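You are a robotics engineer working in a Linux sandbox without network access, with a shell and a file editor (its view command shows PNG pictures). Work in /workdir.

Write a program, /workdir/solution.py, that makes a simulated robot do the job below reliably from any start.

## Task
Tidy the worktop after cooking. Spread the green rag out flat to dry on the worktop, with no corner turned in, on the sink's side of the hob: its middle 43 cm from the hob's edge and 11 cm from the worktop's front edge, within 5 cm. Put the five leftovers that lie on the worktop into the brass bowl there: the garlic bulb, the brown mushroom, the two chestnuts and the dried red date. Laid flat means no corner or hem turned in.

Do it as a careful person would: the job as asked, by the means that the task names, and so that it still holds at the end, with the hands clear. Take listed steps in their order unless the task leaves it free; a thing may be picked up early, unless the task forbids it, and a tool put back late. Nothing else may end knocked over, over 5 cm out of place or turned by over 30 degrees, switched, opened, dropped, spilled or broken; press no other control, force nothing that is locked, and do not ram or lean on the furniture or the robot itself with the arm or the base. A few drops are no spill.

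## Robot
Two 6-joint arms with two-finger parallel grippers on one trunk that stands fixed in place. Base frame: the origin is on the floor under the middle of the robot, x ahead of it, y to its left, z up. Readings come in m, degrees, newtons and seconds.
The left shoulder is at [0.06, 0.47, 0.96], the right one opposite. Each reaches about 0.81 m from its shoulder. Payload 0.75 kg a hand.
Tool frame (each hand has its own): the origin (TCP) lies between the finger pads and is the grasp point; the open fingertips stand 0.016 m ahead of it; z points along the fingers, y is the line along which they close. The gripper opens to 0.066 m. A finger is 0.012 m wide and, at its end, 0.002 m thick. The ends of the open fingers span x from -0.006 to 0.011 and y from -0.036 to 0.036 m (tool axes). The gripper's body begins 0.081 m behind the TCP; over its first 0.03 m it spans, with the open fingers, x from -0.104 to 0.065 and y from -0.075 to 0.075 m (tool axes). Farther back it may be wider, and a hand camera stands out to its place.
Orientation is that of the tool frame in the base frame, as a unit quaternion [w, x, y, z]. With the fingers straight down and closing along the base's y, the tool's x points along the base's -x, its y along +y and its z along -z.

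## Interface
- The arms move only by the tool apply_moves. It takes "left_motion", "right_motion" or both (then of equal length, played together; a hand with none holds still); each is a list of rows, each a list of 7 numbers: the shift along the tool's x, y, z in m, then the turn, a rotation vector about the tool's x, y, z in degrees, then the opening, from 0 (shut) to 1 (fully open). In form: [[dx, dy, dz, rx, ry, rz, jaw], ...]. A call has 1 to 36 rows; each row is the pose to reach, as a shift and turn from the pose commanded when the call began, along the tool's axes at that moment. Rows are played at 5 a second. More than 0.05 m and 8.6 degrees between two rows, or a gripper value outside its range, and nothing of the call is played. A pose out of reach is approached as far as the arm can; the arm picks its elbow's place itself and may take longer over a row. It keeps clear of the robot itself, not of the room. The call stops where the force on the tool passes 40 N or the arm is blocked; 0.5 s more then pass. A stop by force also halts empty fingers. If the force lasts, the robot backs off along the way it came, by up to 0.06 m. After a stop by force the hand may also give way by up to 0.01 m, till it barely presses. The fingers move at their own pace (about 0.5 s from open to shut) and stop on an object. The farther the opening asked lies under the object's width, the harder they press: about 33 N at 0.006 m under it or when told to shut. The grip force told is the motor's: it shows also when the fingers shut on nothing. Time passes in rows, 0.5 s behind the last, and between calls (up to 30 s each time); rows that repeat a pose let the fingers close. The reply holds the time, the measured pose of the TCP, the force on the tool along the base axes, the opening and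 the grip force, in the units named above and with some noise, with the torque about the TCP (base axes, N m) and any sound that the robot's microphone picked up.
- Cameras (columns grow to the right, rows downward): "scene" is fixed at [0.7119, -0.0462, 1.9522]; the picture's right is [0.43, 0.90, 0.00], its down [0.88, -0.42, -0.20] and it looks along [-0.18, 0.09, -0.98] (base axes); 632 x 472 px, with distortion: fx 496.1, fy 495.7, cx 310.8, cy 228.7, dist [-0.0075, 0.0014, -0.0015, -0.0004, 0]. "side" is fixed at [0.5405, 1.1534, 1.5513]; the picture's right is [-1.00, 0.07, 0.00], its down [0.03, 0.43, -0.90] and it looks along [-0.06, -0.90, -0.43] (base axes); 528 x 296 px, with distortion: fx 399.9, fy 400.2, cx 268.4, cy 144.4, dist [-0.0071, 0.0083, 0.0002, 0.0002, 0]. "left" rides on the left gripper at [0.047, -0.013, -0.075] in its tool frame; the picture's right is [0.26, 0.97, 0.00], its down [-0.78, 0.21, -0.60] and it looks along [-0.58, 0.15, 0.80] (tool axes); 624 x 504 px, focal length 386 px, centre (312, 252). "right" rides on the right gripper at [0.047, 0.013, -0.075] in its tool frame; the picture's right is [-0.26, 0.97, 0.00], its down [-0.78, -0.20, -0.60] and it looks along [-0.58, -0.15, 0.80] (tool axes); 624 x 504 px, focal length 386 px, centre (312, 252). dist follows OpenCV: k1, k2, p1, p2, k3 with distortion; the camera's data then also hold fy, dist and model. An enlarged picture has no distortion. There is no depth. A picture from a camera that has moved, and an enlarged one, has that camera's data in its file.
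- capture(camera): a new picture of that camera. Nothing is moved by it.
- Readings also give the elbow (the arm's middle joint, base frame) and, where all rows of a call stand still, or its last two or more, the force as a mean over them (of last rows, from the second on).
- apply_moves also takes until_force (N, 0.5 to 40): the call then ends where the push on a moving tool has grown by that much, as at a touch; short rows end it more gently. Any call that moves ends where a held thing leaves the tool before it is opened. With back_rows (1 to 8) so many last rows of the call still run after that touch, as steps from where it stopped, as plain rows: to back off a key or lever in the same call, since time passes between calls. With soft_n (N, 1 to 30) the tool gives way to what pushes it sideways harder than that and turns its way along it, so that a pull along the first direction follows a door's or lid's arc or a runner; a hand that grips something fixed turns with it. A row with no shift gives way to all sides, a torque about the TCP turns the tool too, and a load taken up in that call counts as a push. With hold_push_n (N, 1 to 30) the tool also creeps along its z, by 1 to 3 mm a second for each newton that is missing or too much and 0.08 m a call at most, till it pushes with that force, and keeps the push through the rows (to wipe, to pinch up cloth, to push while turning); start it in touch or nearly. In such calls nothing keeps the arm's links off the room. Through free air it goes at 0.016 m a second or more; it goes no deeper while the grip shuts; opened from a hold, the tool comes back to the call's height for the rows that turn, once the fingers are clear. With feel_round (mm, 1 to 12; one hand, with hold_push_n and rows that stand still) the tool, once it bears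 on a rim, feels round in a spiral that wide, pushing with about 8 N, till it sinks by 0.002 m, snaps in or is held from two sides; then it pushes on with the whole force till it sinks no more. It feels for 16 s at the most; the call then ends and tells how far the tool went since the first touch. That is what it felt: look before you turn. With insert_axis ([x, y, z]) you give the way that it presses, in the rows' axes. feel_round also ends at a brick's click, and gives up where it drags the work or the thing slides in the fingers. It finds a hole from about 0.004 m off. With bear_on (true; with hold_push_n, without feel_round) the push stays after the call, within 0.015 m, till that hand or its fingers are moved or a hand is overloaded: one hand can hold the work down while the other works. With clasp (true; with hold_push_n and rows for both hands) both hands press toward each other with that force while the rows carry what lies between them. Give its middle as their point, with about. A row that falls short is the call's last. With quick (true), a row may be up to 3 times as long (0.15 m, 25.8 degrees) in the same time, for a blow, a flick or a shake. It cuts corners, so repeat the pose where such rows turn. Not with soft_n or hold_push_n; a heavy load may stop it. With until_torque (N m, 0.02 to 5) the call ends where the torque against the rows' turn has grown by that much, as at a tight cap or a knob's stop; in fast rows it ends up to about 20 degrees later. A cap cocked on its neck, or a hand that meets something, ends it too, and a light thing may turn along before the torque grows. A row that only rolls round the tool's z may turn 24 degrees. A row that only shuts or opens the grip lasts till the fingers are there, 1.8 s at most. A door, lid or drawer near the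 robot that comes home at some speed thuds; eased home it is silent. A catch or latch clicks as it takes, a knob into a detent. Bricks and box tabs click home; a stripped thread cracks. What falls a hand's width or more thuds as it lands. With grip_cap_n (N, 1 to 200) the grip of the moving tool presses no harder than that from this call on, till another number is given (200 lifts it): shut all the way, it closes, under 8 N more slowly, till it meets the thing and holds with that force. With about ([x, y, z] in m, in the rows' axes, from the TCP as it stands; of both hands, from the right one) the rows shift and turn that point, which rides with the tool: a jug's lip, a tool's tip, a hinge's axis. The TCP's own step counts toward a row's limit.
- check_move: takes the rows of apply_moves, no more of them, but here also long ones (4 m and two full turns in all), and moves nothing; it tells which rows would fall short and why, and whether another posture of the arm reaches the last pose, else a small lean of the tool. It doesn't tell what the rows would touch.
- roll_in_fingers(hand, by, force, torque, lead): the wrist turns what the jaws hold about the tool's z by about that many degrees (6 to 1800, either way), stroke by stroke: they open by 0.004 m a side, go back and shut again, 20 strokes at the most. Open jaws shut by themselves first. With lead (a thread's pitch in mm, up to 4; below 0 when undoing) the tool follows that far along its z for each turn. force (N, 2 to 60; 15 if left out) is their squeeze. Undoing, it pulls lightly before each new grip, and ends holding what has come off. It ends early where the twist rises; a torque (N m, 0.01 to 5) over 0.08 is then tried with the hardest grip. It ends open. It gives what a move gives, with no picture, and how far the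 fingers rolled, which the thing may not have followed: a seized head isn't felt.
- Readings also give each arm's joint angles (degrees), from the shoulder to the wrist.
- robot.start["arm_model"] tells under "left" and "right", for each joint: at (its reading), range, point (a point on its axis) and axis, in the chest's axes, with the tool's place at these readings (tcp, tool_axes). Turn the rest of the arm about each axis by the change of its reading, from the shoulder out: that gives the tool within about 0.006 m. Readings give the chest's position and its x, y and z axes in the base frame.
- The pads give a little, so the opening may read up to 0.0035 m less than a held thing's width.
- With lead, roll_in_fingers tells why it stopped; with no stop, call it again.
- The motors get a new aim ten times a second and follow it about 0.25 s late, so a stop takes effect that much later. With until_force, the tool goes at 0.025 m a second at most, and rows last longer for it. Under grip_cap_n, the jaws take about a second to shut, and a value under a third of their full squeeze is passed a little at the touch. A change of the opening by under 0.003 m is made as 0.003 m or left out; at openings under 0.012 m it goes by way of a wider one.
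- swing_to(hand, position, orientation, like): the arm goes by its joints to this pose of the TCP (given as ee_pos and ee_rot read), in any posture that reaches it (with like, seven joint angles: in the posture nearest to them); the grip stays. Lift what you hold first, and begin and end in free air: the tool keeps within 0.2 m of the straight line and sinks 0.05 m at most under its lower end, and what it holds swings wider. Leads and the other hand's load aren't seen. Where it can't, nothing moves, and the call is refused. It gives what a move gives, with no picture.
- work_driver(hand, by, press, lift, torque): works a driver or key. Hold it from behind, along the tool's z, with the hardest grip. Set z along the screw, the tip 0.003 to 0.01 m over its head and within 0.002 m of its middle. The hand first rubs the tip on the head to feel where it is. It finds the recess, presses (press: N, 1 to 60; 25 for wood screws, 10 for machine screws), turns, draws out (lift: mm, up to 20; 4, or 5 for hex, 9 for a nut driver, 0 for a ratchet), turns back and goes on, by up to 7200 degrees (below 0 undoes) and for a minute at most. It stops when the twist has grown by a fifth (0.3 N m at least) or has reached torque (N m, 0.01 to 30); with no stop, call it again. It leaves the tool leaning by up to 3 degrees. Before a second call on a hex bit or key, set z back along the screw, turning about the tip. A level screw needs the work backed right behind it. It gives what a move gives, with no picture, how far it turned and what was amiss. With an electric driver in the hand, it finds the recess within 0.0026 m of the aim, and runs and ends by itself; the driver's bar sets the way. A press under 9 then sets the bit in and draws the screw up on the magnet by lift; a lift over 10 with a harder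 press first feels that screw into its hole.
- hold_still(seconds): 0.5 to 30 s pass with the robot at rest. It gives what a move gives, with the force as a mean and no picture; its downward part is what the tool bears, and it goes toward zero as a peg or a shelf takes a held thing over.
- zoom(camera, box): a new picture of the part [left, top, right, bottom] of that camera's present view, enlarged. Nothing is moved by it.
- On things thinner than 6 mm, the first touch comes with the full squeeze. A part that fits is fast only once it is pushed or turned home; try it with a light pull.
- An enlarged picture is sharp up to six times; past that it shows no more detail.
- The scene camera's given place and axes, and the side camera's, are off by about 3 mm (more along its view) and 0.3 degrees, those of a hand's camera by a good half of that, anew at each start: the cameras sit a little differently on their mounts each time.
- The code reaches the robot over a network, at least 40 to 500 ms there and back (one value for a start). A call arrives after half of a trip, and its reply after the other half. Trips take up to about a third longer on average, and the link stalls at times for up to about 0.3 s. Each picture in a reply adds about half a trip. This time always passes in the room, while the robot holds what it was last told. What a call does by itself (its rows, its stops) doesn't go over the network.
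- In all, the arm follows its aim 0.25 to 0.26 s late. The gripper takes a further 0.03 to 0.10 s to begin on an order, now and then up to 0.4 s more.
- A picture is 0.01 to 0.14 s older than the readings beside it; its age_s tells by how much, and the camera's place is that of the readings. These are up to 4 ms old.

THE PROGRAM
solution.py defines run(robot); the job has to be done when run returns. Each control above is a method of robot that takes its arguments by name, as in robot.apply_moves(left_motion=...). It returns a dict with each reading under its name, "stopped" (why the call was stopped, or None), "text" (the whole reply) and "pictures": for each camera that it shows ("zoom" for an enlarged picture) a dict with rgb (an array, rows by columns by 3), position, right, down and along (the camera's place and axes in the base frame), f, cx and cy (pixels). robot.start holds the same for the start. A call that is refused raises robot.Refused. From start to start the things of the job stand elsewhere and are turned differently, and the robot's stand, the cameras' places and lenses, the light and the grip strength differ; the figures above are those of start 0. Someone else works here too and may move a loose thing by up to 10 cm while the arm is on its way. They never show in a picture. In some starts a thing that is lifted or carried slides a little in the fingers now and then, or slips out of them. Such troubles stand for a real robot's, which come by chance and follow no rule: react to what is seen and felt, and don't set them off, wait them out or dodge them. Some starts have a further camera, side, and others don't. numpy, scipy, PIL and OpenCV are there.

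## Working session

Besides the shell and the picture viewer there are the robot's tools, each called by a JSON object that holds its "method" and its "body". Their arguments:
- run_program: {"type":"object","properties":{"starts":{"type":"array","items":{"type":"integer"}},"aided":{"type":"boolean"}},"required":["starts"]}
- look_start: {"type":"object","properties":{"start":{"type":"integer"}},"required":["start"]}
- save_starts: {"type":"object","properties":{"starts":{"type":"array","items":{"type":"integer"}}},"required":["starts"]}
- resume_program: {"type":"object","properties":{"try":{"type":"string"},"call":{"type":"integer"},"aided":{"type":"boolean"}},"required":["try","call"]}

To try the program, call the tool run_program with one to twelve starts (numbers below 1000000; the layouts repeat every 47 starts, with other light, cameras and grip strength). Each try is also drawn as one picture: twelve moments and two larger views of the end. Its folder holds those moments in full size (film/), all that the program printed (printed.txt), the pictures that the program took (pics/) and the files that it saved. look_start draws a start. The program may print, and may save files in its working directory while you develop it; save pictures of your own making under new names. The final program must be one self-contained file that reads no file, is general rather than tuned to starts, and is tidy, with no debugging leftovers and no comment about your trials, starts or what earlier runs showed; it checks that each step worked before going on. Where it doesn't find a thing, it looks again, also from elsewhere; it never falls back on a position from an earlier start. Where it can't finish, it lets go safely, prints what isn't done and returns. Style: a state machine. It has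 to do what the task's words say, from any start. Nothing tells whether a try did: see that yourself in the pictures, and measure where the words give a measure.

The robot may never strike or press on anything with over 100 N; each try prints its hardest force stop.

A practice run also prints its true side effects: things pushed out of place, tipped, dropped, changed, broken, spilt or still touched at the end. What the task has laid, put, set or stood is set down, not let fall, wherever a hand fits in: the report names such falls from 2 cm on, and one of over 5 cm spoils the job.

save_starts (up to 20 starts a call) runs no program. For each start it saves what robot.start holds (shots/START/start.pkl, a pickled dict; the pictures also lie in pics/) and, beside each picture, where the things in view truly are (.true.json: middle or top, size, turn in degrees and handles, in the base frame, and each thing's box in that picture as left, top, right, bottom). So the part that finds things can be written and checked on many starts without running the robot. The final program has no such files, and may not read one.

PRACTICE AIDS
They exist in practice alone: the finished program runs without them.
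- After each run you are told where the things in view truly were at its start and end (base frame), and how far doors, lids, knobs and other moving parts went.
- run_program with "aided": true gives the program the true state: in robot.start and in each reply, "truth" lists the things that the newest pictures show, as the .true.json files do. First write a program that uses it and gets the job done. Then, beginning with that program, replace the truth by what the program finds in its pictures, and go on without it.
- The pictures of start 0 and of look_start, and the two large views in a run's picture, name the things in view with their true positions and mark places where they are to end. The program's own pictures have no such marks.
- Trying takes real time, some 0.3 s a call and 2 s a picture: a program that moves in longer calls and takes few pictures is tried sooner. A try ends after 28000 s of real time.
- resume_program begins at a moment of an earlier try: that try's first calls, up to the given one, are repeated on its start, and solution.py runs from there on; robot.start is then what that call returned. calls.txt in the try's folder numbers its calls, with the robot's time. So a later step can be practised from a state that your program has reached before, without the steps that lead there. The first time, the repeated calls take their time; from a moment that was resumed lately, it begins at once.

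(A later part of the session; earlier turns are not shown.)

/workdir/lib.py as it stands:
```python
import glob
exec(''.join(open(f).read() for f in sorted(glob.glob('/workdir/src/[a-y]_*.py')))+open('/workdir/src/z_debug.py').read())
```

```bash
cd /workdir; cat src/a_geometry.py src/d_arm.py src/z_debug.py
```

```text
"""Tidies the worktop: lays the rag out at its place, then puts the leftovers into the bowl."""
from collections import Counter
from dataclasses import dataclass

import cv2
import numpy as np
from scipy.optimize import least_squares
from scipy.spatial.transform import Rotation

HANDS = ("left", "right")
UP = np.array([0.0, 0.0, 1.0])
TOP = 0.88                  # height of the worktop


# ---------------------------------------------------------------- geometry

def rotation(vector):
    return Rotation.from_rotvec(vector).as_matrix()


def rotation_vector(matrix):
    return Rotation.from_matrix(matrix).as_rotvec()


def heading(degrees):
    return np.stack([np.cos(np.radians(degrees)), np.sin(np.radians(degrees))], axis=-1)


def bearing(way):
    return np.degrees(np.arctan2(way[..., 1], way[..., 0]))


def length(vectors):
    return np.linalg.norm(vectors, axis=-1)


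def combinations(*choices):
    return [grid.ravel() for grid in np.meshgrid(*choices, indexing="ij")]


def tool_axes(yaw, tilt):
    """Fingers closing level, their tips leaning by tilt from straight down toward yaw."""
    yaw, tilt = np.radians(np.broadcast_arrays(yaw, tilt))
    y = np.stack([-np.sin(yaw), np.cos(yaw), 0 * yaw], axis=-1)
    z = np.stack([np.sin(tilt) * np.cos(yaw), np.sin(tilt) * np.sin(yaw), -np.cos(tilt)], axis=-1)
    return np.stack([np.cross(y, z), y, z], axis=-1)


def between(start, goal, parts):
    """Places and axes at these parts of the way from one pose to another."""
    turn = rotation_vector(goal[1] @ start[1].T)
    return start[0] + np.outer(parts, goal[0] - start[0]), rotation(np.outer(parts, turn)) @ start[1]


def raised(pose, height):
    return pose[0] + height * UP, pose[1]


def above(xy, height):
    """The points that lie this high over places of the worktop."""
    return np.concatenate([xy, np.broadcast_to(TOP + np.asarray(height), np.shape(xy)[:-1])[..., None]], axis=-1)


def circle(centre, radius, count=36):
    return centre + radius * heading(np.arange(count) * 360 / count)


def hull(points):
    return cv2.convexHull(np.asarray(points, np.float32))[:, 0].astype(float)


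def centroid(outline):
    moments = cv2.moments(np.float32(1000 * outline))
    return np.array([moments["m10"], moments["m01"]]) / moments["m00"] / 1000


def box(outline):
    """The corners of the smallest rectangle round an outline."""
    return cv2.boxPoints(cv2.minAreaRect(np.float32(1000 * outline))) / 1000.0


def sides(outline):
    """The short and the long side of that rectangle, as vectors."""
    return sorted(np.diff(box(outline)[:3], axis=0), key=length)


def traced(outline, count):
    """Evenly spaced points round an outline."""
    loop = np.vstack([outline, outline[:1]])
    way = np.r_[0, np.cumsum(np.linalg.norm(np.diff(loop, axis=0), axis=1))]
    return np.stack([np.interp(np.arange(count) * way[-1] / count, way, part) for part in loop.T], axis=1)


def camera_axes(picture):
    return np.stack([picture["right"], picture["down"], picture["along"]], axis=1)


def moved_camera(picture, position, axes):
    return dict(picture, position=position, right=axes[:, 0], down=axes[:, 1], along=axes[:, 2])


def project(picture, points):
    """The pixels at which a picture shows points of the base frame."""
    local = (np.asarray(points, float) - picture["position"]) @ camera_axes(picture)
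    depth = np.maximum(local[..., 2], 1e-3)
    x, y = local[..., 0] / depth, local[..., 1] / depth
    if picture.get("dist") is not None:
        k1, k2, p1, p2, k3 = picture["dist"]
        r = x * x + y * y
        gain = 1 + r * (k1 + r * (k2 + r * k3))
        x, y = (x * gain + 2 * p1 * x * y + p2 * (r + 2 * x * x),
                y * gain + 2 * p2 * x * y + p1 * (r + 2 * y * y))
    return np.stack([picture["cx"] + picture["f"] * x,
                     picture["cy"] + picture.get("fy", picture["f"]) * y], axis=-1)


class Sheet:
    """A level grid over the worktop; rows run along x, columns along y."""

    def __init__(self, low, high, cell=0.001):
        self.low, self.cell = np.array(low, float), cell
        counts = np.round((np.array(high) - self.low) / cell).astype(int)
        self.xy = self.place(np.moveaxis(np.indices(counts), 0, -1))
        self.points = np.dstack([self.xy, np.full(counts, TOP)])

    def place(self, index):
        return self.low + self.cell * np.asarray(index, float)

    def index(self, xy):
        return np.round((np.asarray(xy) - self.low) / self.cell).astype(int)

    def read(self, grid, xy):
        """The values of a grid at these places; its rim stands for what lies beyond."""
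        index = self.index(xy)
        return grid[index[..., 0].clip(0, grid.shape[0] - 1), index[..., 1].clip(0, grid.shape[1] - 1)]

    def filled(self, outline):
        mask = np.zeros(self.xy.shape[:2], np.uint8)
        return cv2.fillConvexPoly(mask, self.index(outline)[:, ::-1].astype(np.int32), 1) > 0

    def distances(self, xy):
        return np.hypot(self.xy[..., 0] - xy[0], self.xy[..., 1] - xy[1])

    def view(self, picture, image):
        """An image of the picture's seen from straight above, where it is valid, and the pixels used."""
        pixels = project(picture, self.points).astype(np.float32)
        seen = np.all((pixels > 1) & (pixels < np.array(image.shape[1::-1]) - 2), axis=-1)
        return cv2.remap(image, pixels, None, cv2.INTER_LINEAR), seen, pixels


def disc(radius):
    return cv2.getStructuringElement(cv2.MORPH_ELLIPSE, (2 * radius + 1, 2 * radius + 1))


def opened(mask, radius):
    return cv2.morphologyEx(mask.astype(np.uint8), cv2.MORPH_OPEN, disc(radius)) > 0


def closed(mask, radius):
    return cv2.morphologyEx(mask.astype(np.uint8), cv2.MORPH_CLOSE, disc(radius)) > 0


def grown(mask, radius):
    return cv2.dilate(mask.astype(np.uint8), disc(radius)) > 0


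def depths(mask):
    """How many cells deep each cell lies in a mask."""
    return cv2.distanceTransform(mask.astype(np.uint8), cv2.DIST_L2, cv2.DIST_MASK_PRECISE)


def largest(mask):
    count, labels, stats, _ = cv2.connectedComponentsWithStats(mask.astype(np.uint8))
    return labels == 1 + np.argmax(stats[1:, cv2.CC_STAT_AREA]) if count > 1 else mask


def best_match(mask, pattern):
    """The cell at which a pattern of weights gathers most of a mask, and how much."""
    score = cv2.filter2D(mask.astype(np.float32), -1, pattern.astype(np.float32), borderType=cv2.BORDER_CONSTANT)
    plateau = largest(score > score.max() - 0.03)
    return np.argwhere(plateau).mean(axis=0), score.max()


def blurred(image, sigma):
    return cv2.GaussianBlur(np.asarray(image, np.float32), (0, 0), sigma)


def gray(picture):
    return cv2.cvtColor(picture["rgb"], cv2.COLOR_RGB2GRAY)


# ---------------------------------------------------------------- the arms

JOINTS = [0, 1, 3, 4, 5, 6]
FULL_OPENING = 0.066
LINK, WRIST_TO_TCP = 0.303, 0.2     # lengths of upper arm and forearm, and of the hand
MOST_STRETCH = 0.584                # from shoulder to wrist; beyond it friction reads like a collision


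class Halted(Exception):
    """A move ended before its last row."""


class Arm:
    """One arm, moved in true poses: it allows for its joints' friction and their misreading."""

    def __init__(self, robot, hand):
        self.robot, self.hand = robot, hand
        model, chest = robot.start["arm_model"][hand], np.array(robot.start["chest position"])
        self.model_angles = np.radians(model["at"])[JOINTS]
        self.pivots = np.array(model["point"])[JOINTS] + chest
        self.axes = np.array(model["axis"])[JOINTS]
        self.axes /= np.linalg.norm(self.axes, axis=1, keepdims=True)
        self.model_place = np.array(model["tcp"]) + chest
        self.model_axes = Rotation.from_matrix(np.transpose(model["tool_axes"])).as_matrix()
        self.shoulder = self.pivots[1]
        self.excess, self.ways = np.zeros(6), np.zeros(6)
        # What the reading misses: six joint angles and a shift, with their covariance.
        self.error = np.zeros(9)
        self.doubt = np.diag(np.r_[np.radians([0.5, 0.7, 0.7, 4, 3, 3]), [0.005] * 3] ** 2)
        self.jaw = FULL_OPENING
        place, axes = self.read(robot.start)
        self.command, self.command_guessed = self.hanging_from(), False
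        camera = robot.start["pictures"][hand]
        self.mount, self.aim = axes.T @ (camera["position"] - place), axes.T @ camera_axes(camera)
        self.sighted_at = None

    def distance(self, places):
        return length(places[..., :2] - self.shoulder[:2])

    def bearing(self, places):
        return bearing(places[..., :2] - self.shoulder[:2])

    def posture(self, places, axes):
        """How far the wrist is from the shoulder, and by how many degrees it bends down."""
        wrist = places - self.error[6:] - WRIST_TO_TCP * axes[..., 2] - self.shoulder
        stretch = length(wrist)
        forearm = np.arcsin(wrist[..., 2] / stretch) - np.arccos(np.minimum(stretch / (2 * LINK), 1))
        ahead = np.sum(axes[..., :2, 2] * wrist[..., :2], axis=-1) / length(wrist[..., :2])
        return stretch, np.degrees(forearm - np.arctan2(axes[..., 2, 2], ahead))

    def within_reach(self, place, axes):
        """The place, drawn level toward the shoulder if the arm would be too straight there."""
        wrist = place - self.error[6:] - WRIST_TO_TCP * axes[:, 2] - self.shoulder
        beyond = max(0.0, 1 - np.sqrt((MOST_STRETCH + 0.004) ** 2 - wrist[2] ** 2) / length(wrist[:2]))
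        return place - beyond * wrist * [1, 1, 0]

    def holds(self):
        return self.jaw == 0 and self.opening > 0.004 and self.squeeze > 1.5

    def lead(self, angles, ways):
        """How far the command must lead joints that turn these ways, against weight and friction."""
        place, axes, _ = self.forward(angles)
        out = self.distance(place - WRIST_TO_TCP * axes[:, 2]) - 0.5
        sag = [0.04, -1.42 - 5.3 * out, 0.05, -0.19, -0.17, 0.1]
        friction = [0.16, 1.18 + 0.8 * out, 0.55, 0.11, 0.28, 0.18]
        return np.radians(sag + ways * friction)

    def hanging_from(self):
        """The command from which the arm would have sagged to where it is."""
        return self.forward(self.angles + np.radians([0, -0.55, 0, 0, 0, 0]))[:2]

    def forward(self, angles):
        """The tool's place, its axes and the Jacobian at these joint angles."""
        turn, shift, axes, pivots = np.eye(3), np.zeros(3), [], []
        for joint, axis, pivot in zip(rotation(self.axes * (angles - self.model_angles)[:, None]), self.axes, self.pivots):
            axes.append(turn @ axis)
            pivots.append(turn @ pivot + shift)
            shift, turn = shift + turn @ (pivot - joint @ pivot), turn @ joint
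        place = turn @ self.model_place + shift
        return place, turn @ self.model_axes, np.c_[np.cross(axes, place - np.array(pivots)), axes].T

    def inverse(self, place, axes, angles):
        for _ in range(30):
            at, turned, jacobian = self.forward(angles)
            miss = np.r_[place - at, rotation_vector(axes @ turned.T)]
            if np.abs(miss).max() < 1e-5:
                break
            step = np.linalg.solve(jacobian.T @ jacobian + 1e-5 * np.eye(6), jacobian.T @ miss)
            angles = angles + step * min(1.0, 0.3 / np.abs(step).max())
            angles[2] = max(angles[2], np.radians(12))
        return angles

    def read(self, reply):
        w, x, y, z = reply[self.hand + "_ee_rot"]
        pose = np.array(reply[self.hand + "_ee_pos"]), Rotation.from_quat([x, y, z, w]).as_matrix()
        self.angles = self.inverse(*pose, np.radians(reply[self.hand + "_joint angles"])[JOINTS])
        self.opening, self.squeeze = reply[self.hand + "_opening"], reply[self.hand + "_finger_force"]
        self.reply = reply  # DEBUG
        return pose

    @property
    def lag(self):
        """How far each joint trails its command."""
        return np.clip(self.inverse(*self.command, self.angles) - self.angles, -0.09, 0.09)

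    @property
    def pose(self):
        place, axes, _ = self.forward(self.angles + self.error[:6])
        return place + self.error[6:], axes

    def pose_behind(self, picture):
        axes = Rotation.from_matrix(camera_axes(picture) @ self.aim.T).as_matrix()
        return picture["position"] - axes @ self.mount, axes

    def look(self, speckles):
        """Corrects the arm's pose from its camera, and gives the picture."""
        picture = self.robot.capture(camera=self.hand)["pictures"][self.hand]
        self.angles = self.inverse(*self.pose_behind(picture), self.angles)
        place, axes = self.pose
        expected = moved_camera(picture, place + axes @ self.mount, axes @ self.aim)
        for reach in (50,) if self.sighted_at is None else (14, 40):
            found = speckles.locate(expected, reach)
            if found is not None:
                DEBUG("look", self.hand, self.pose_behind(found)[0].round(4), "surprise mm", ((self.pose_behind(found)[0] - place) * 1000).round(1), "deg", np.degrees(axes.T @ rotation_vector(self.pose_behind(found)[1] @ axes.T)).round(1))
                self.correct(*self.pose_behind(found))
                return found
        DEBUG("look", self.hand, "FAILED")
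        return expected

    def correct(self, true_place, true_axes):
        """A Kalman update of the reading's error."""
        drift = 0.0 if self.sighted_at is None else 0.3 + min(1.0, length(self.angles - self.sighted_at))
        self.doubt += np.diag((drift * np.r_[np.radians([0.1, 0.1, 0.1, 0.6, 0.4, 0.4]), [0.001] * 3]) ** 2)
        noise = np.diag(np.r_[[0.0002] * 3, [0.001] * 3] ** 2)
        before = self.error
        for _ in range(3):
            place, axes, jacobian = self.forward(self.angles + self.error[:6])
            effect = np.c_[jacobian, np.eye(6, 3)]
            miss = np.r_[true_place - place - self.error[6:], rotation_vector(true_axes @ axes.T)]
            gain = self.doubt @ effect.T @ np.linalg.inv(effect @ self.doubt @ effect.T + noise)
            self.error = before + gain @ (miss + effect @ (self.error - before))
        self.doubt = self.doubt - gain @ effect @ self.doubt
        self.sighted_at = self.angles

    def course(self, poses, pace):
        """The joints' readings, row by row, along true poses; the rows get shorter toward the end."""
        poses = [self.pose, *poses]
        steps = [max(length(b[0] - a[0]), 0.2 * length(rotation_vector(b[1] @ a[1].T)), 1e-6)
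                 for a, b in zip(poses, poses[1:])]
        way, marks, step = np.r_[0, np.cumsum(steps)], [sum(steps)], 0.003
        while marks[0] > 1.3 * step:
            marks.insert(0, marks[0] - step)
            step = min(1.7 * step, pace)
        angles, course = self.angles + self.error[:6], []
        for mark in marks:
            leg = min(np.searchsorted(way, mark), len(steps)) - 1
            (place,), (axes,) = between(poses[leg], poses[leg + 1], [(mark - way[leg]) / steps[leg]])
            angles = self.inverse(self.within_reach(place, axes) - self.error[6:], axes, angles)
            course.append(angles - self.error[:6])
        return course

    def commands(self, course):
        """The poses to command, a row apart at most, for the joints to follow a course; and their last ways."""
        reached, lag, ways, commands = self.angles, self.lag, self.ways, [self.command]
        for angles in course:
            moving = np.abs(angles - reached) > np.radians(0.1)
            ways = np.where(moving, np.sign(angles - reached), ways)
            # What a joint lacked last time still holds if it goes on the same way.
            fading = np.exp(-length(angles - self.angles) / 0.5) * (ways == self.ways)
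            lag = np.where(moving, self.lead(angles, ways) + fading * self.excess, lag)
            reached = np.where(moving, angles, reached)
            last, goal = commands[-1], self.forward(reached + lag)[:2]
            size = max(length(goal[0] - last[0]) / 0.046, length(rotation_vector(goal[1] @ last[1].T)) / np.radians(8))
            commands += zip(*between(last, goal, np.linspace(0, 1, int(size) + 2)[1:]))
        return commands[1:], ways

    def move(self, *poses, pace=0.03, jaw=None, touching=False):
        """Goes through true poses, pace metres a row, with the fingers told to open by jaw."""
        self.jaw = self.jaw if jaw is None else jaw
        course = self.course(poses, pace)
        before = self.angles  # DEBUG
        commands, self.ways = self.commands(course)
        commands.append(commands[-1])
        for first in range(0, len(commands), 36):
            self.send(commands[first:first + 36])
        self.excess = np.clip(self.lag - self.lead(self.angles, self.ways), -0.012, 0.012) * (not touching)
        DEBUG("move", self.hand, len(commands), "t", self.reply["t"], "miss mm", ((self.forward(self.angles)[0] - self.forward(course[-1])[0]) * 1000).round(1), "ways", self.ways.astype(int), "travel", np.degrees(self.angles - before).round(1), "excess", np.degrees(self.lag - self.lead(self.angles, self.ways)).round(2), "J3", np.degrees(self.angles[2]).round(), "minJ5", np.degrees(np.min(course, axis=0)[4]).round(), "F", self.reply[self.hand + "_wrist_force"], "jaw", self.opening, self.reply[self.hand + "_finger_force"])

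    def settle(self, pose, tolerance):
        """Creeps to a pose close by, a second time if it stays too far off, and tells how far off it ends."""
        for _ in range(2):
            self.move(pose, pace=0.005, touching=True)
            miss = length(self.pose[0] - pose[0])
            if miss < tolerance:
                break
        DEBUG("settle miss", ((self.pose[0] - pose[0]) * 1000).round(1))
        return miss

    def rest(self):
        """Goes out of the cameras' way; after that long move the joints' lead tells the command."""
        side = np.sign(self.shoulder[1])
        self.move((np.array([0.25, 0.25 * side, 1.08]), tool_axes(-30 * side, 0)), pace=0.04)
        if self.command_guessed:
            self.command = self.forward(self.angles + self.lead(self.angles, self.ways))[:2]
            self.command_guessed, self.excess = False, np.zeros(6)

    def grip(self, jaw, **options):
        self.jaw = jaw
        self.send([self.command] * 3, **options)
        DEBUG("grip", self.hand, jaw, "t", self.reply["t"], "jaw", self.opening, self.reply[self.hand + "_finger_force"])

    def send(self, commands, **options):
        place, axes = self.command
        rows = [[*(axes.T @ (to - place)), *np.degrees(rotation_vector(axes.T @ to_axes)), self.jaw / FULL_OPENING]
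                for to, to_axes in commands]
        reply = self.robot.apply_moves(**{self.hand + "_motion": np.array(rows).tolist()}, **options)
        self.read(reply)
        if reply["stopped"]:
            DEBUG("STOPPED", reply["stopped"], "| TEXT", reply["text"].replace("\n", " ; ")[:600])
            self.command, self.command_guessed, self.excess = self.hanging_from(), True, np.zeros(6)
            raise Halted(reply["stopped"])
        self.command = commands[-1]


import pickle, os, traceback, time
np.set_printoptions(suppress=True, linewidth=220)
_LOG = []
def DEBUG(*a):
    if _LOG: print(*a, file=_LOG[0], flush=True)
    elif os.environ.get("DBG"): print(*a)
def draw(sc, pics, tag):
    im = np.clip(mosaic(sc.sheet, pics) * 200, 0, 255).astype(np.uint8)[:, :, ::-1].copy()
    def poly(o, c, h):
        o = o + (o - sc.eye[:2]) * h / (sc.eye[2] - TOP - h)
        cv2.polylines(im, [sc.sheet.index(o)[:, ::-1].astype(np.int32)], True, c, 1)
    for t in [sc.bowl, sc.rag] + sc.loose + sc.gathered:
        if t is not None:
            poly(t.outline, {'date': (255, 255, 0), 'chestnut': (0, 255, 255), 'mushroom': (255, 0, 0), 'garlic': (0, 0, 255)}.get(t.kind.name, (0, 255, 0)), t.base + t.kind.waist)
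            if t.stem is not None: poly(circle(t.stem, .006), (0, 0, 255), STEM_TOP + t.base)
    poly(circle(sc.worktop.place(.11, .43), .004), (255, 0, 255), 0)
    im = im[::-1, ::-1][70:].copy(); cv2.putText(im, str(tag), (5, 25), 0, 0.9, (0, 0, 255), 2); return im
_N = [0]
def SHOW(sc, pics):
    if _LOG:
        cv2.imwrite(f"survey{_N[0]:02d}.jpg", draw(sc, pics, _N[0])); _N[0] += 1
        DEBUG("SURVEY", _N[0] - 1, "rag", sc.rag and (sc.worktop.measured(sc.rag.centre).round(3), length(np.array(sides(sc.rag.outline))).round(3)), "bowl", sc.bowl and sc.bowl.centre.round(3), [(t.kind.name, *t.centre.round(3).tolist()) for t in sc.loose], "in:", [t.kind.name for t in sc.gathered])
class Rec:
    def __init__(s, robot):
        s.t0 = time.time(); s._r = robot; s.start = robot.start; s.Refused = robot.Refused; s.log = [("start", {}, robot.start)]
    def __getattr__(s, n):
        f = getattr(s._r, n)
        def g(**k):
            if len(s.log) > 700 or time.time() - s.t0 > 1500: raise SystemError("watchdog")
            r = f(**k); q = dict(r)
            q["pictures"] = {c: dict(p, rgb=cv2.imencode(".webp", p["rgb"], [cv2.IMWRITE_WEBP_QUALITY, 101])[1] if False else None) for c, p in r.get("pictures", {}).items()}
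            s.log.append((n, k, q)); DEBUG(f"  [{len(s.log) - 1} {n}]") if n != "apply_moves" and n != "zoom" else None
            if n == "capture" and k["camera"] == "scene" and "truth" in r:
                DEBUG("TRUTH", [(t["name"].split()[-1], *t["centre"], t.get("tilt", t.get("lies_open"))) for t in r["truth"] if "centre" in t])
            return r
        return g
if "run" in globals():
    _run = run
    def run(robot):
        _LOG.append(open("debug.txt", "w")); rec = Rec(robot)
        try:
            import signal
            def boom(*a): raise SystemError("alarm")
            signal.signal(signal.SIGALRM, boom); signal.alarm(1600)
        except Exception as e: DEBUG("no alarm", e)
        try: _run(rec)
        except Exception: DEBUG(traceback.format_exc()); raise
        finally: pickle.dump(rec.log, open("log.pkl", "wb"))
```

```bash
cd /workdir; cat src/b_sight.py src/c_speckles.py
```

```text
# ---------------------------------------------------------------- what lies where

@dataclass(frozen=True)
class Kind:
    """What a sort of thing is like; radii and heights in metres."""
    name: str
    colour: str
    inner: float            # radius of a disc that fits into its outline
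    outer: float            # radius of one that holds it
    waist: float            # height at which it is widest
    height: float
    count: int = 1
    grip: float = 9         # newtons


RAG = Kind("rag", "green", 0.05, 0.09, 0.002, 0.004)
BOWL = Kind("bowl", "brass", 0.062, 0.062, 0.056, 0.056)
DATE = Kind("date", "red", 0.009, 0.018, 0.008, 0.017)
MUSHROOM = Kind("mushroom", "brown", 0.022, 0.028, 0.012, 0.015, grip=5)
CHESTNUT = Kind("chestnut", "maroon", 0.013, 0.021, 0.009, 0.019, count=2)
GARLIC = Kind("garlic", "pink", 0.020, 0.030, 0.017, 0.040)
LEFTOVERS = (DATE, MUSHROOM, CHESTNUT, GARLIC)

RAG_FROM_HOB, RAG_FROM_FRONT = 0.43, 0.11
RAG_SIZE = (0.1, 0.147)
HOB_RIM, HOB_HEIGHT = 0.015, 0.018                      # of the frame round the hob's glass
STEM_RADIUS, STEM_TOP = 0.006, 0.034                    # of the mushroom, lying on its cap
BOWL_INSIDE = ([0.026, 0.038, 0.048, 0.054, 0.059], [0.006, 0.012, 0.024, 0.037, 0.056])   # radii, heights
HEAP_TOP = 0.024                                        # of small things in the bowl


@dataclass(eq=False)
class Thing:
    kind: Kind
    outline: np.ndarray
    base: float = 0.0       # height of what it rests on
    stem: np.ndarray = None

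    @property
    def centre(self):
        return centroid(self.outline)

    def lies_like(self, other):
        return self.kind is other.kind and length(self.centre - other.centre) < 0.008

    def moved(self, centre, turn=0.0):
        def carried(points):
            return centre + (points - self.centre) @ heading([turn, turn + 90])

        return Thing(self.kind, carried(self.outline), stem=None if self.stem is None else carried(self.stem))

    def ring(self, beyond):
        """Points round its waist, this far beyond its outline."""
        rays = traced(self.outline, 60) - self.centre
        return above(self.centre + rays * (1 + beyond / length(rays))[:, None], self.base + self.kind.waist)

    def underside(self):
        """Points on its lower half, taken as rounded."""
        rings = [(1.0, 1.0, 16), (0.9, 0.55, 16), (0.7, 0.25, 12), (0.35, 0.03, 6)]
        return np.vstack([above(self.centre + share * (traced(self.outline, count) - self.centre),
                                self.base + rise * self.kind.waist) for share, rise, count in rings])


class NotSeen(Exception):
    """Something that the job needs isn't in the pictures."""


def balanced(picture):
    """A picture's colours as shares of the worktop's white, with burnt-out channels made up."""
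    smooth = blurred(picture["rgb"], 0.8)
    limit = 0.98 * np.percentile(smooth[::2, ::2], 99.9, axis=(0, 1))
    view, seen, _ = Sheet((0.52, -0.4), (0.8, 0.4), 0.002).view(picture, smooth)
    greenish = view @ [-0.59, 1, -0.59] > 0
    pale = view[seen & (view.min(axis=-1) > 0.68 * view.max(axis=-1)) & np.all(view < limit, axis=-1) & ~greenish]
    if len(pale) < 50:
        raise NotSeen("the worktop")
    white = np.median(pale[pale[:, 1] >= np.median(pale[:, 1])], axis=0)
    shares = smooth / white
    return np.where(smooth > limit, shares.max(axis=-1, keepdims=True), shares)


def mosaic(sheet, pictures):
    """Balanced pictures from one place, seen from straight above; the sharpest prevails."""
    total, weights = 0.0, 1e-9
    for picture in pictures:
        view, seen, _ = sheet.view(picture, balanced(picture))
        weight = np.float32(picture["f"] / 500) ** 6 * seen[..., None]
        total, weights = total + weight * view, weights + weight
    return np.float32(total / weights)


def colour_masks(image, scale=1):
    """Where a balanced image, with about scale pixels to a millimetre, shows each colour of the job."""
    hue, saturation, value = cv2.split(cv2.cvtColor(image, cv2.COLOR_RGB2HSV))
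    hue = (hue + 60) % 360 - 60
    pale = (saturation < 0.14) & (value > 0.35)
    # This mix of channels is blind to the speckles and to shadows, which are brownish.
    pinkness = blurred(image @ [1.0, -1.6, 0.6] / np.maximum(value, 0.2), 1)
    coded = np.uint8(128 + np.clip(1000 * pinkness * pale, -100, 100))[::scale, ::scale]
    around = cv2.resize(cv2.medianBlur(coded, 121), pale.shape[::-1]) / 1000 - 0.128

    def tint(first, last, least, most=1.0):
        return (first <= hue) & (hue < last) & (least <= saturation) & (saturation <= most) & (value > 0.12)

    return {"green": tint(115, 195, 0.1, 0.45) & (value > 0.45),
            "brass": tint(28, 56, 0.48),
            "red": tint(-20, 5, 0.28),
            "maroon": tint(5, 21, 0.22),
            "brown": tint(21, 32, 0.22, 0.5),
            "warm": tint(-20, 45, 0.2),
            "redder than brass": (hue < 34) & (saturation > 0.2),
            "pink": pale & (pinkness - around > 0.022) & (-40 < hue) & (hue < 50),
            "pale": pale,
            "plain": pale & (value > 0.6),
            "cream": (saturation < 0.25) & (value > 0.75),
            "dark": (0 < value) & (value < 0.35)}


class Worktop:
    """The corner between the worktop's front edge and the hob's edge, with the ways from it."""

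    def __init__(self, picture):
        sheet = Sheet((0.33, -0.7), (0.85, 0.7), 0.002)
        image = mosaic(sheet, [picture])
        self.find_front(sheet, image)
        self.find_hob(sheet, colour_masks(image))

    def find_front(self, sheet, image):
        """The straight line along which the floor gives way to something white."""
        whiteness = np.minimum(image.min(axis=-1), 1)
        rise = np.clip(np.roll(whiteness, -1, axis=0) - np.roll(whiteness, 1, axis=0), -0.5, 0.5)
        rise *= ~grown(whiteness == 0, 3)
        offsets, lengths, turns = np.arange(0.37, 0.65, 0.001), np.arange(-0.45, 0.45, 0.004), np.arange(-15, 15, 0.1)
        scores = np.array([sheet.read(rise, np.c_[offsets, 0 * offsets][:, None] + np.outer(lengths, heading(90 + turn))).mean(axis=1)
                           for turn in turns])
        turn, offset = np.unravel_index(np.argmax(blurred(scores, 1)), scores.shape)
        if scores.max() < 0.06:
            raise NotSeen("the worktop's front edge")
        self.corner = np.array([offsets[offset], 0.0])
        self.inward, self.along = heading(turns[turn]), heading(90 + turns[turn])

    def find_hob(self, sheet, masks):
        """Seen from the bare stretch, the hob is the nearest band of dark glass."""
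        lengths = np.arange(-0.7, 0.7, 0.002)
        strip = self.place(np.arange(0.07, 0.2, 0.004)[:, None], lengths[None, :])
        glass, bare = (opened(sheet.read(masks[colour], strip).mean(axis=0, keepdims=True) > 0.7, 6)[0]
                       for colour in ("dark", "plain"))
        if not (glass.any() and bare.any()):
            raise NotSeen("the hob")
        middle = np.median(lengths[bare])
        edge = min(lengths[glass], key=lambda length: abs(length - middle))
        self.corner += self.along * edge
        self.along *= np.sign(middle - edge)
        self.corner += self.along * HOB_RIM

    def measured(self, xy):
        """How far places lie behind the front edge and from the hob."""
        return (xy - self.corner) @ np.array([self.inward, self.along]).T

    def place(self, depth, length):
        return self.corner + np.multiply.outer(depth, self.inward) + np.multiply.outer(length, self.along)

    def area(self, depths, lengths):
        return np.array([self.place(depth, length) for depth in depths for length in lengths])


class Scene:
    """The things that pictures taken from one place show on the worktop."""

    def __init__(self, worktop, sheet, pictures):
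        self.worktop, self.sheet, self.eye = worktop, sheet, pictures[0]["position"]
        self.masks = colour_masks(mosaic(sheet, pictures))
        self.on_top = worktop.measured(sheet.xy)[..., 0] > 0
        self.bowl, bowl_mask = self.find_bowl()
        self.rag, rag_mask = self.find_rag()
        self.bare = largest(opened(closed(self.masks["plain"], 5) | grown(rag_mask | bowl_mask, 10), 10)) & self.on_top
        zone = self.sheet.filled(hull(sheet.xy[self.bare])) & (depths(~self.bare) < 40)
        self.loose = self.find_leftovers(LEFTOVERS, grown(zone, 12) & ~grown(bowl_mask, 1), 0.0)
        # In the bowl the small things form a heap, on which the big ones rest.
        heap = opened(closed(opened(self.masks["redder than brass"] & (depths(bowl_mask) > 20), 1), 3), 4)
        self.heap = self.true_places(sheet.xy[heap], HEAP_TOP)
        self.gathered = self.find_leftovers((MUSHROOM, GARLIC), depths(bowl_mask) > 4, 0.75 * HEAP_TOP)
        for thing in self.loose:
            self.bare |= grown(sheet.filled(thing.outline), 12) & self.on_top

    @property
    def things(self):
        """All that stands on the worktop itself."""
        return [thing for thing in (self.bowl, self.rag, *self.loose) if thing is not None]

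    def adopt(self, thing):
        """Takes in a thing that was seen from elsewhere, and tells whether it is new."""
        if any(other.kind is not RAG and length(other.centre - thing.centre) < other.kind.outer
               or other.kind is thing.kind and thing.kind.count == 1 for other in self.things):
            return False
        if thing.kind is BOWL:
            self.bowl = thing
        elif thing.kind is RAG:
            self.rag = thing
        else:
            self.loose.append(thing)
        return True

    def true_places(self, xy, height):
        """Where points this high are, that seem to lie at these places of the worktop."""
        return xy + (self.eye[:2] - xy) * height / (self.eye[2] - TOP)

    def find_bowl(self):
        radius = BOWL.outer / (1 - BOWL.height / (self.eye[2] - TOP)) / self.sheet.cell
        reach = np.arange(-int(radius) - 6, int(radius) + 7)
        beyond = np.hypot(*np.meshgrid(reach, reach)) - radius
        inside, outside = (-6 < beyond) & (beyond < 0), (0 <= beyond) & (beyond < 5)
        index, score = best_match(self.masks["brass"], inside / inside.sum() - outside / outside.sum())
        if score < 0.35:
            return None, np.zeros_like(self.on_top)
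        seen_at = self.sheet.place(index)
        bowl = Thing(BOWL, circle(self.true_places(seen_at, BOWL.height), BOWL.outer))
        return bowl, self.sheet.distances(seen_at) < radius * self.sheet.cell + 0.001

    def find_rag(self):
        mask = largest(opened(self.masks["green"], 3))
        if mask.sum() < 3000:
            return None, mask
        return Thing(RAG, self.true_places(hull(self.sheet.xy[mask]), RAG.height)), mask

    def find_leftovers(self, kinds, zone, base):
        things, warm = [], opened(closed(self.masks["warm"] & self.on_top, 2), 3)
        for kind in kinds:
            # A wooden floor has the mushroom's colour.
            own = self.masks[kind.colour] & (self.on_top | (kind is not MUSHROOM or base > 0))
            for _ in range(kind.count):
                pattern = disc(round(kind.inner / self.sheet.cell))
                index, share = best_match(own & zone, pattern / pattern.sum())
                if share < 0.4:
                    break
                near = self.sheet.distances(self.sheet.place(index)) < kind.outer + 0.003
                body = largest(opened(closed((own | warm & (kind is CHESTNUT)) & near & zone, 3), 3))
                if body.sum() < 0.5 * pattern.sum():
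                    break
                outline = hull(self.sheet.xy[grown(body, 1)])
                if length(sides(outline)[0]) < 1.4 * kind.inner:
                    break
                things.append(Thing(kind, self.true_places(outline, base + kind.waist), base))
                footprint = self.sheet.filled(outline)
                zone = zone & ~footprint
                if kind is MUSHROOM:
                    things[-1].stem = self.find_stem(things[-1], footprint)
        return things

    def find_stem(self, mushroom, cap):
        """Where the stem stands, if it points up."""
        end = largest(opened(self.masks["cream"] & (depths(cap) > 4), 2))
        if end.sum() < 20:
            return None
        top = self.true_places(self.sheet.xy[end].mean(axis=0), mushroom.base + STEM_TOP)
        return (top + mushroom.centre) / 2 if np.linalg.norm(top - mushroom.centre) < 0.008 else None


def lies_flat(rag):
    """Whether the rag has its full size and fills the corners of the rectangle round it."""
    gaps = length(box(rag.outline)[:, None] - traced(rag.outline, 300)).min(axis=1)
    DEBUG("rag corner gaps", (gaps * 1000).round(1), length(np.array(sides(rag.outline))).round(3))
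    return gaps.max() < 0.011 and np.all(length(np.array(sides(rag.outline))) > np.subtract(RAG_SIZE, 0.01))


def fingers_in(masks):
    return grown(opened(masks["dark"], 8), 4)


def in_full_view(thing, picture):
    """Whether neither the rim of a hand's picture nor the fingers cut off a part of a thing."""
    free = np.pad(~fingers_in(colour_masks(np.float32(balanced(picture)), 3))[1:-1, 1:-1], 1)
    columns, rows = np.clip(project(picture, thing.ring(0.004)), 0, np.array(free.shape[::-1]) - 1).astype(int).T
    return free[rows, columns].mean() > 0.9


def still_there(thing, picture, load=None):
    """Whether a picture shows a thing just inside its outline, where neither the fingers nor their load hide it."""
    masks = colour_masks(np.float32(balanced(picture)), 3)
    own = masks[thing.kind.colour]
    if thing.kind not in (RAG, GARLIC):
        own = own | ~masks["pale"] & ~masks["dark"]
    hidden = fingers_in(masks)
    if load is not None:
        hidden |= cv2.fillConvexPoly(np.zeros(own.shape, np.uint8), np.int32(hull(project(picture, load))), 1) > 0
    pixels = project(picture, thing.ring(-0.009 if thing.kind is GARLIC else -0.005)).round().astype(int)
    columns, rows = pixels[np.all((pixels >= 0) & (pixels < own.shape[::-1]), axis=1)].T
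    absent = (~closed(own, 6) & ~hidden)[rows, columns]
    DEBUG("still there", thing.kind.name, len(rows), "hidden", hidden[rows, columns].sum(), "absent", absent.sum())
    return absent.sum() <= 0.3 * len(rows)

# ---------------------------------------------------------------- where a hand truly is

class SpeckleMap:
    """The worktop's speckles as the scene camera sees them; locates a hand's camera on them."""

    PATCH, STRIDE = 14, 14

    def __init__(self, sheet, pictures):
        self.sheet = sheet
        total, weights = 0.0, 1e-9
        for picture in pictures:
            view, seen, _ = sheet.view(picture, gray(picture))
            weight = (picture["f"] / 1000) ** 4
            total, weights = total + weight * self.speckles(view, seen), weights + weight * seen
        self.pattern = (total / weights).astype(np.float32)

    @staticmethod
    def speckles(view, seen):
        fine, coarse = (blurred(view * seen, s) / (blurred(seen, s) + 1e-4) for s in (1, 6))
        return (fine - coarse) / (coarse + 10) * seen

    def matches(self, picture, reach):
        """Points of the worktop and the pixels that show them, sought within reach cells."""
        image = blurred(gray(picture), 0.8)
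        fingers = grown(opened(blurred(image, 2) < 0.4 * np.percentile(image, 85), 10), 4)
        view, seen, pixels = self.sheet.view(picture, image)
        rays = self.sheet.points - picture["position"]
        seen &= self.sheet.view(picture, fingers.astype(np.uint8))[0] == 0
        seen &= np.sum(rays ** 2, axis=-1) < 0.003 * picture["f"] * -rays[..., 2]
        pattern, half = self.speckles(view, seen), self.PATCH
        whole = cv2.erode(seen.astype(np.uint8), np.ones((2 * half + 1,) * 2), borderValue=0)
        points, shown = [], []
        for i, j in np.argwhere(whole[::self.STRIDE, ::self.STRIDE]) * self.STRIDE:
            patch = pattern[i - half:i + half + 1, j - half:j + half + 1]
            if patch.std() < 0.015:
                continue
            a, b = max(0, i - half - reach), max(0, j - half - reach)
            area = self.pattern[a:i + half + reach + 1, b:j + half + reach + 1]
            score = cv2.matchTemplate(area, patch, cv2.TM_CCOEFF_NORMED)
            _, best, _, (v, u) = cv2.minMaxLoc(score)
            if best < 0.5 or not (0 < u < score.shape[0] - 1 and 0 < v < score.shape[1] - 1):
                continue
            before = np.array([score[u - 1, v], score[u, v - 1]])
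            after = np.array([score[u + 1, v], score[u, v + 1]])
            peak = [a + half + u, b + half + v] + (after - before) / (4 * best - 2 * (before + after) + 1e-9)
            points.append(above(self.sheet.place(peak), 0.0))
            shown.append(pixels[i, j])
        return np.array(points), np.array(shown, float)

    @staticmethod
    def fitted(picture, points, pixels):
        sights = np.c_[(pixels - [picture["cx"], picture["cy"]]) / picture["f"], np.ones(len(pixels))]
        sights = sights / np.linalg.norm(sights, axis=1, keepdims=True) @ camera_axes(picture).T

        def misses(change):
            rays = points - picture["position"] - change[:3]
            lengths = np.linalg.norm(rays, axis=1, keepdims=True)
            return ((sights @ rotation(change[3:]).T - rays / lengths) / (0.0004 / lengths + 0.001)).ravel()

        change = least_squares(misses, np.zeros(6), loss="cauchy", x_scale=[0.01] * 3 + [0.05] * 3).x
        return moved_camera(picture, picture["position"] + change[:3],
                            rotation(change[3:]) @ camera_axes(picture))

    def locate(self, picture, reach):
        """The picture with its camera's true pose, or None if the speckles don't match."""
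        for reach, tolerance in ((reach, 8), (8, 3), (6, 2.5)):
            points, pixels = self.matches(picture, reach)
            if len(points) < 16:
                return None
            _, agree = cv2.findHomography(points[:, :2] * 1000, pixels, cv2.RANSAC, tolerance)
            if agree is None or agree.sum() < 12:
                return None
            before, agree = picture, agree.ravel() > 0
            picture = self.fitted(picture, points[agree], pixels[agree])
            DEBUG("   locate", reach, len(points), agree.sum(), (length(picture["position"] - before["position"]) * 1000).round(1))
            if tolerance < 8 and length(picture["position"] - before["position"]) < 0.001:
                break
        return picture if agree.sum() >= max(30, 0.7 * len(points)) else None
```

```bash
cd /workdir; cat t_plan.py t_slide.py t_rel.py; ls runs | tail -40
```

```text
from lib import *
import lib,json,sys,time,types
from t_see import see
lib.DEBUG=lambda *a:None
def show(T):
    g=T.grasp;R=T.release
    return f"{g.thing.kind.name[:1]}:{g.arm.hand[0]}{'B' if T.into_bowl else 'w'} t{g.tilt} s{g.arm.posture(*g.pose)[0]*1000-500:.0f} c{T.cost:.0f}"
for s in sys.argv[1:]:
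    d=pickle.load(open(f'shots/{s}/start.pkl','rb'));sc=see([d['pictures']['scene']]);sc.gathered=[];sc.heap=sc.heap[:0]
    arms=[Arm(types.SimpleNamespace(start=d),h) for h in HANDS];t0=time.time();o=[]
    def do(T):
        o.append(show(T));g=T.grasp;th=g.thing;c=T.release[0]+T.release[1]@g.in_tool(above(th.centre,th.kind.waist))
        n=th.moved(c[:2],bearing(T.release[1][:,1])-90-g.yaw);sc.loose.remove(th)
        if T.into_bowl: n.base=max(.006,c[2]-TOP-th.kind.waist-.008);sc.gathered.append(n);o[-1]+=f' h{(c[2]-TOP-th.kind.waist)*1000:.0f}'
        else: sc.loose.append(n);o[-1]+=f' @{(sc.worktop.measured(c[:2])*1000).round().astype(int)}'
    for k in range(4):
        P=Planner(sc,arms,[]);S=P.next_slide()
        if S is None: o.append('NOSLIDE');break
        B=P.in_the_way(S.laid)
        if not B:
            tip=S.end[0]+S.end[1]@TIP
            o.append(f'rag t{np.degrees(np.arccos(-S.end[1][2,2])):.0f} press{((tip[:2]-S.laid.centre)*1000).round().astype(int)} sh{((sc.worktop.measured(S.laid.centre)-[.11,.43])*1000).round().astype(int)}');sc.rag=S.laid;break
        T=P.set_aside(B[0],P.swept(S.laid))
        if T is None: o.append('NOASIDE');break
        do(T)
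    for k in range(10):
        if not sc.loose: break
        T=Planner(sc,arms,[]).next_transfer()
        if T is None: o.append('STUCK '+str([t.kind.name for t in sc.loose]));break
        do(T)
    print(s,(sc.worktop.corner-[.473,-.342]).round(2),f'{time.time()-t0:.0f}s',' | '.join(o),flush=True)
import re,glob,sys,numpy as np
for f in sorted(sum([glob.glob(f'runs/{p}*/debug.txt') for p in sys.argv[1:]],[])):
    L=open(f).read().split('\n');o=[];rag=None
    for i,l in enumerate(L):
        m=re.match(r'SURVEY \d+ rag \(array\(\[(.*?)\]',l)
        if m:
            rag=np.array(m[1].split(','),float)
            if o and o[-1].endswith('->'): o[-1]+=f'{(rag[1]-.43)*1000:.0f}'
        if l.startswith('PLAN slide'): tilt=l.split()[-1][:-2]+l.split()[2][0]
        if l.startswith('press miss'): pm=l[12:-1].split()[-1];F1=re.search(r'F \[.*, (.*?)\]',L[i-1])[1]
        if l.startswith('slide miss'): F=re.search(r'F \[.*, (.*?)\]',L[i-1])[1];o.append(f't{tilt} z{pm}/{l[12:-1].split()[-1]} F{F1}/{F} ->')
    print(f[5:-10],' | '.join(o))
import re,glob,sys,numpy as np,ast
from collections import defaultdict
out=defaultdict(list)
N={'date':'jujube','garlic':'bulb'}
for f in sorted(sum([glob.glob(f'runs/{p}*/debug.txt') for p in sys.argv[1:]],[])):
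    plan=None;miss=[];prev=None;n=0
    for l in open(f):
        m=re.match(r'PLAN (\w+) \w+ bowl at \[(.*?)\].*release \[(.*?)\]',l)
        if m: plan=(m[1],np.array(m[2].split(),float),np.array(m[3].split(),float));miss=[]
        elif l.startswith('PLAN'): plan=None
        m=re.match(r'settle miss \[(.*?)\]',l)
        if m: miss.append(np.array(m[1].split(),float))
        if l.startswith('TRUTH'):
            T=ast.literal_eval(l[6:])
            if plan and len(miss)==2 and prev:
                k=N.get(plan[0],plan[0]); was=min((t for t in prev if t[0]==k),key=lambda t:np.hypot(t[1]-plan[1][0],t[2]-plan[1][1]))
                c=[t for t in T if t[0]==k]
                if c:
                    now=min(c,key=lambda t:np.hypot(t[1]-plan[2][0],t[2]-plan[2][1]))
                    n+=plan[0]=='chestnut'
                    z=was[3]+plan[2][2]+miss[1][2]/1000-plan[1][2]-miss[0][2]/1000
                    out[plan[0]+(str(n) if plan[0]=='chestnut' else '')].append(f'{miss[1][2]:.0f}/{(z-now[3])*1000:.0f}/{(now[3]-.88)*1000:.0f}')
            plan=None;prev=T
print('miss/fall/final height')
for k,v in out.items(): print(k,' '.join(v))
009_start34
009_start42
009_start43
009_start49
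009_start7
009_start8
010_start148
010_start149
010_start157
010_start158
010_start160
010_start172
010_start177
010_start181
010_start183
010_start184
011_start149
012_start148
012_start157
012_start158
012_start160
012_start172
012_start177
012_start181
012_start183
012_start184
013_start235
013_start236
013_start237
013_start238
013_start239
013_start240
013_start241
013_start244
013_start248
013_start249
013_start260
013_start261
014_start14
014_start25
```

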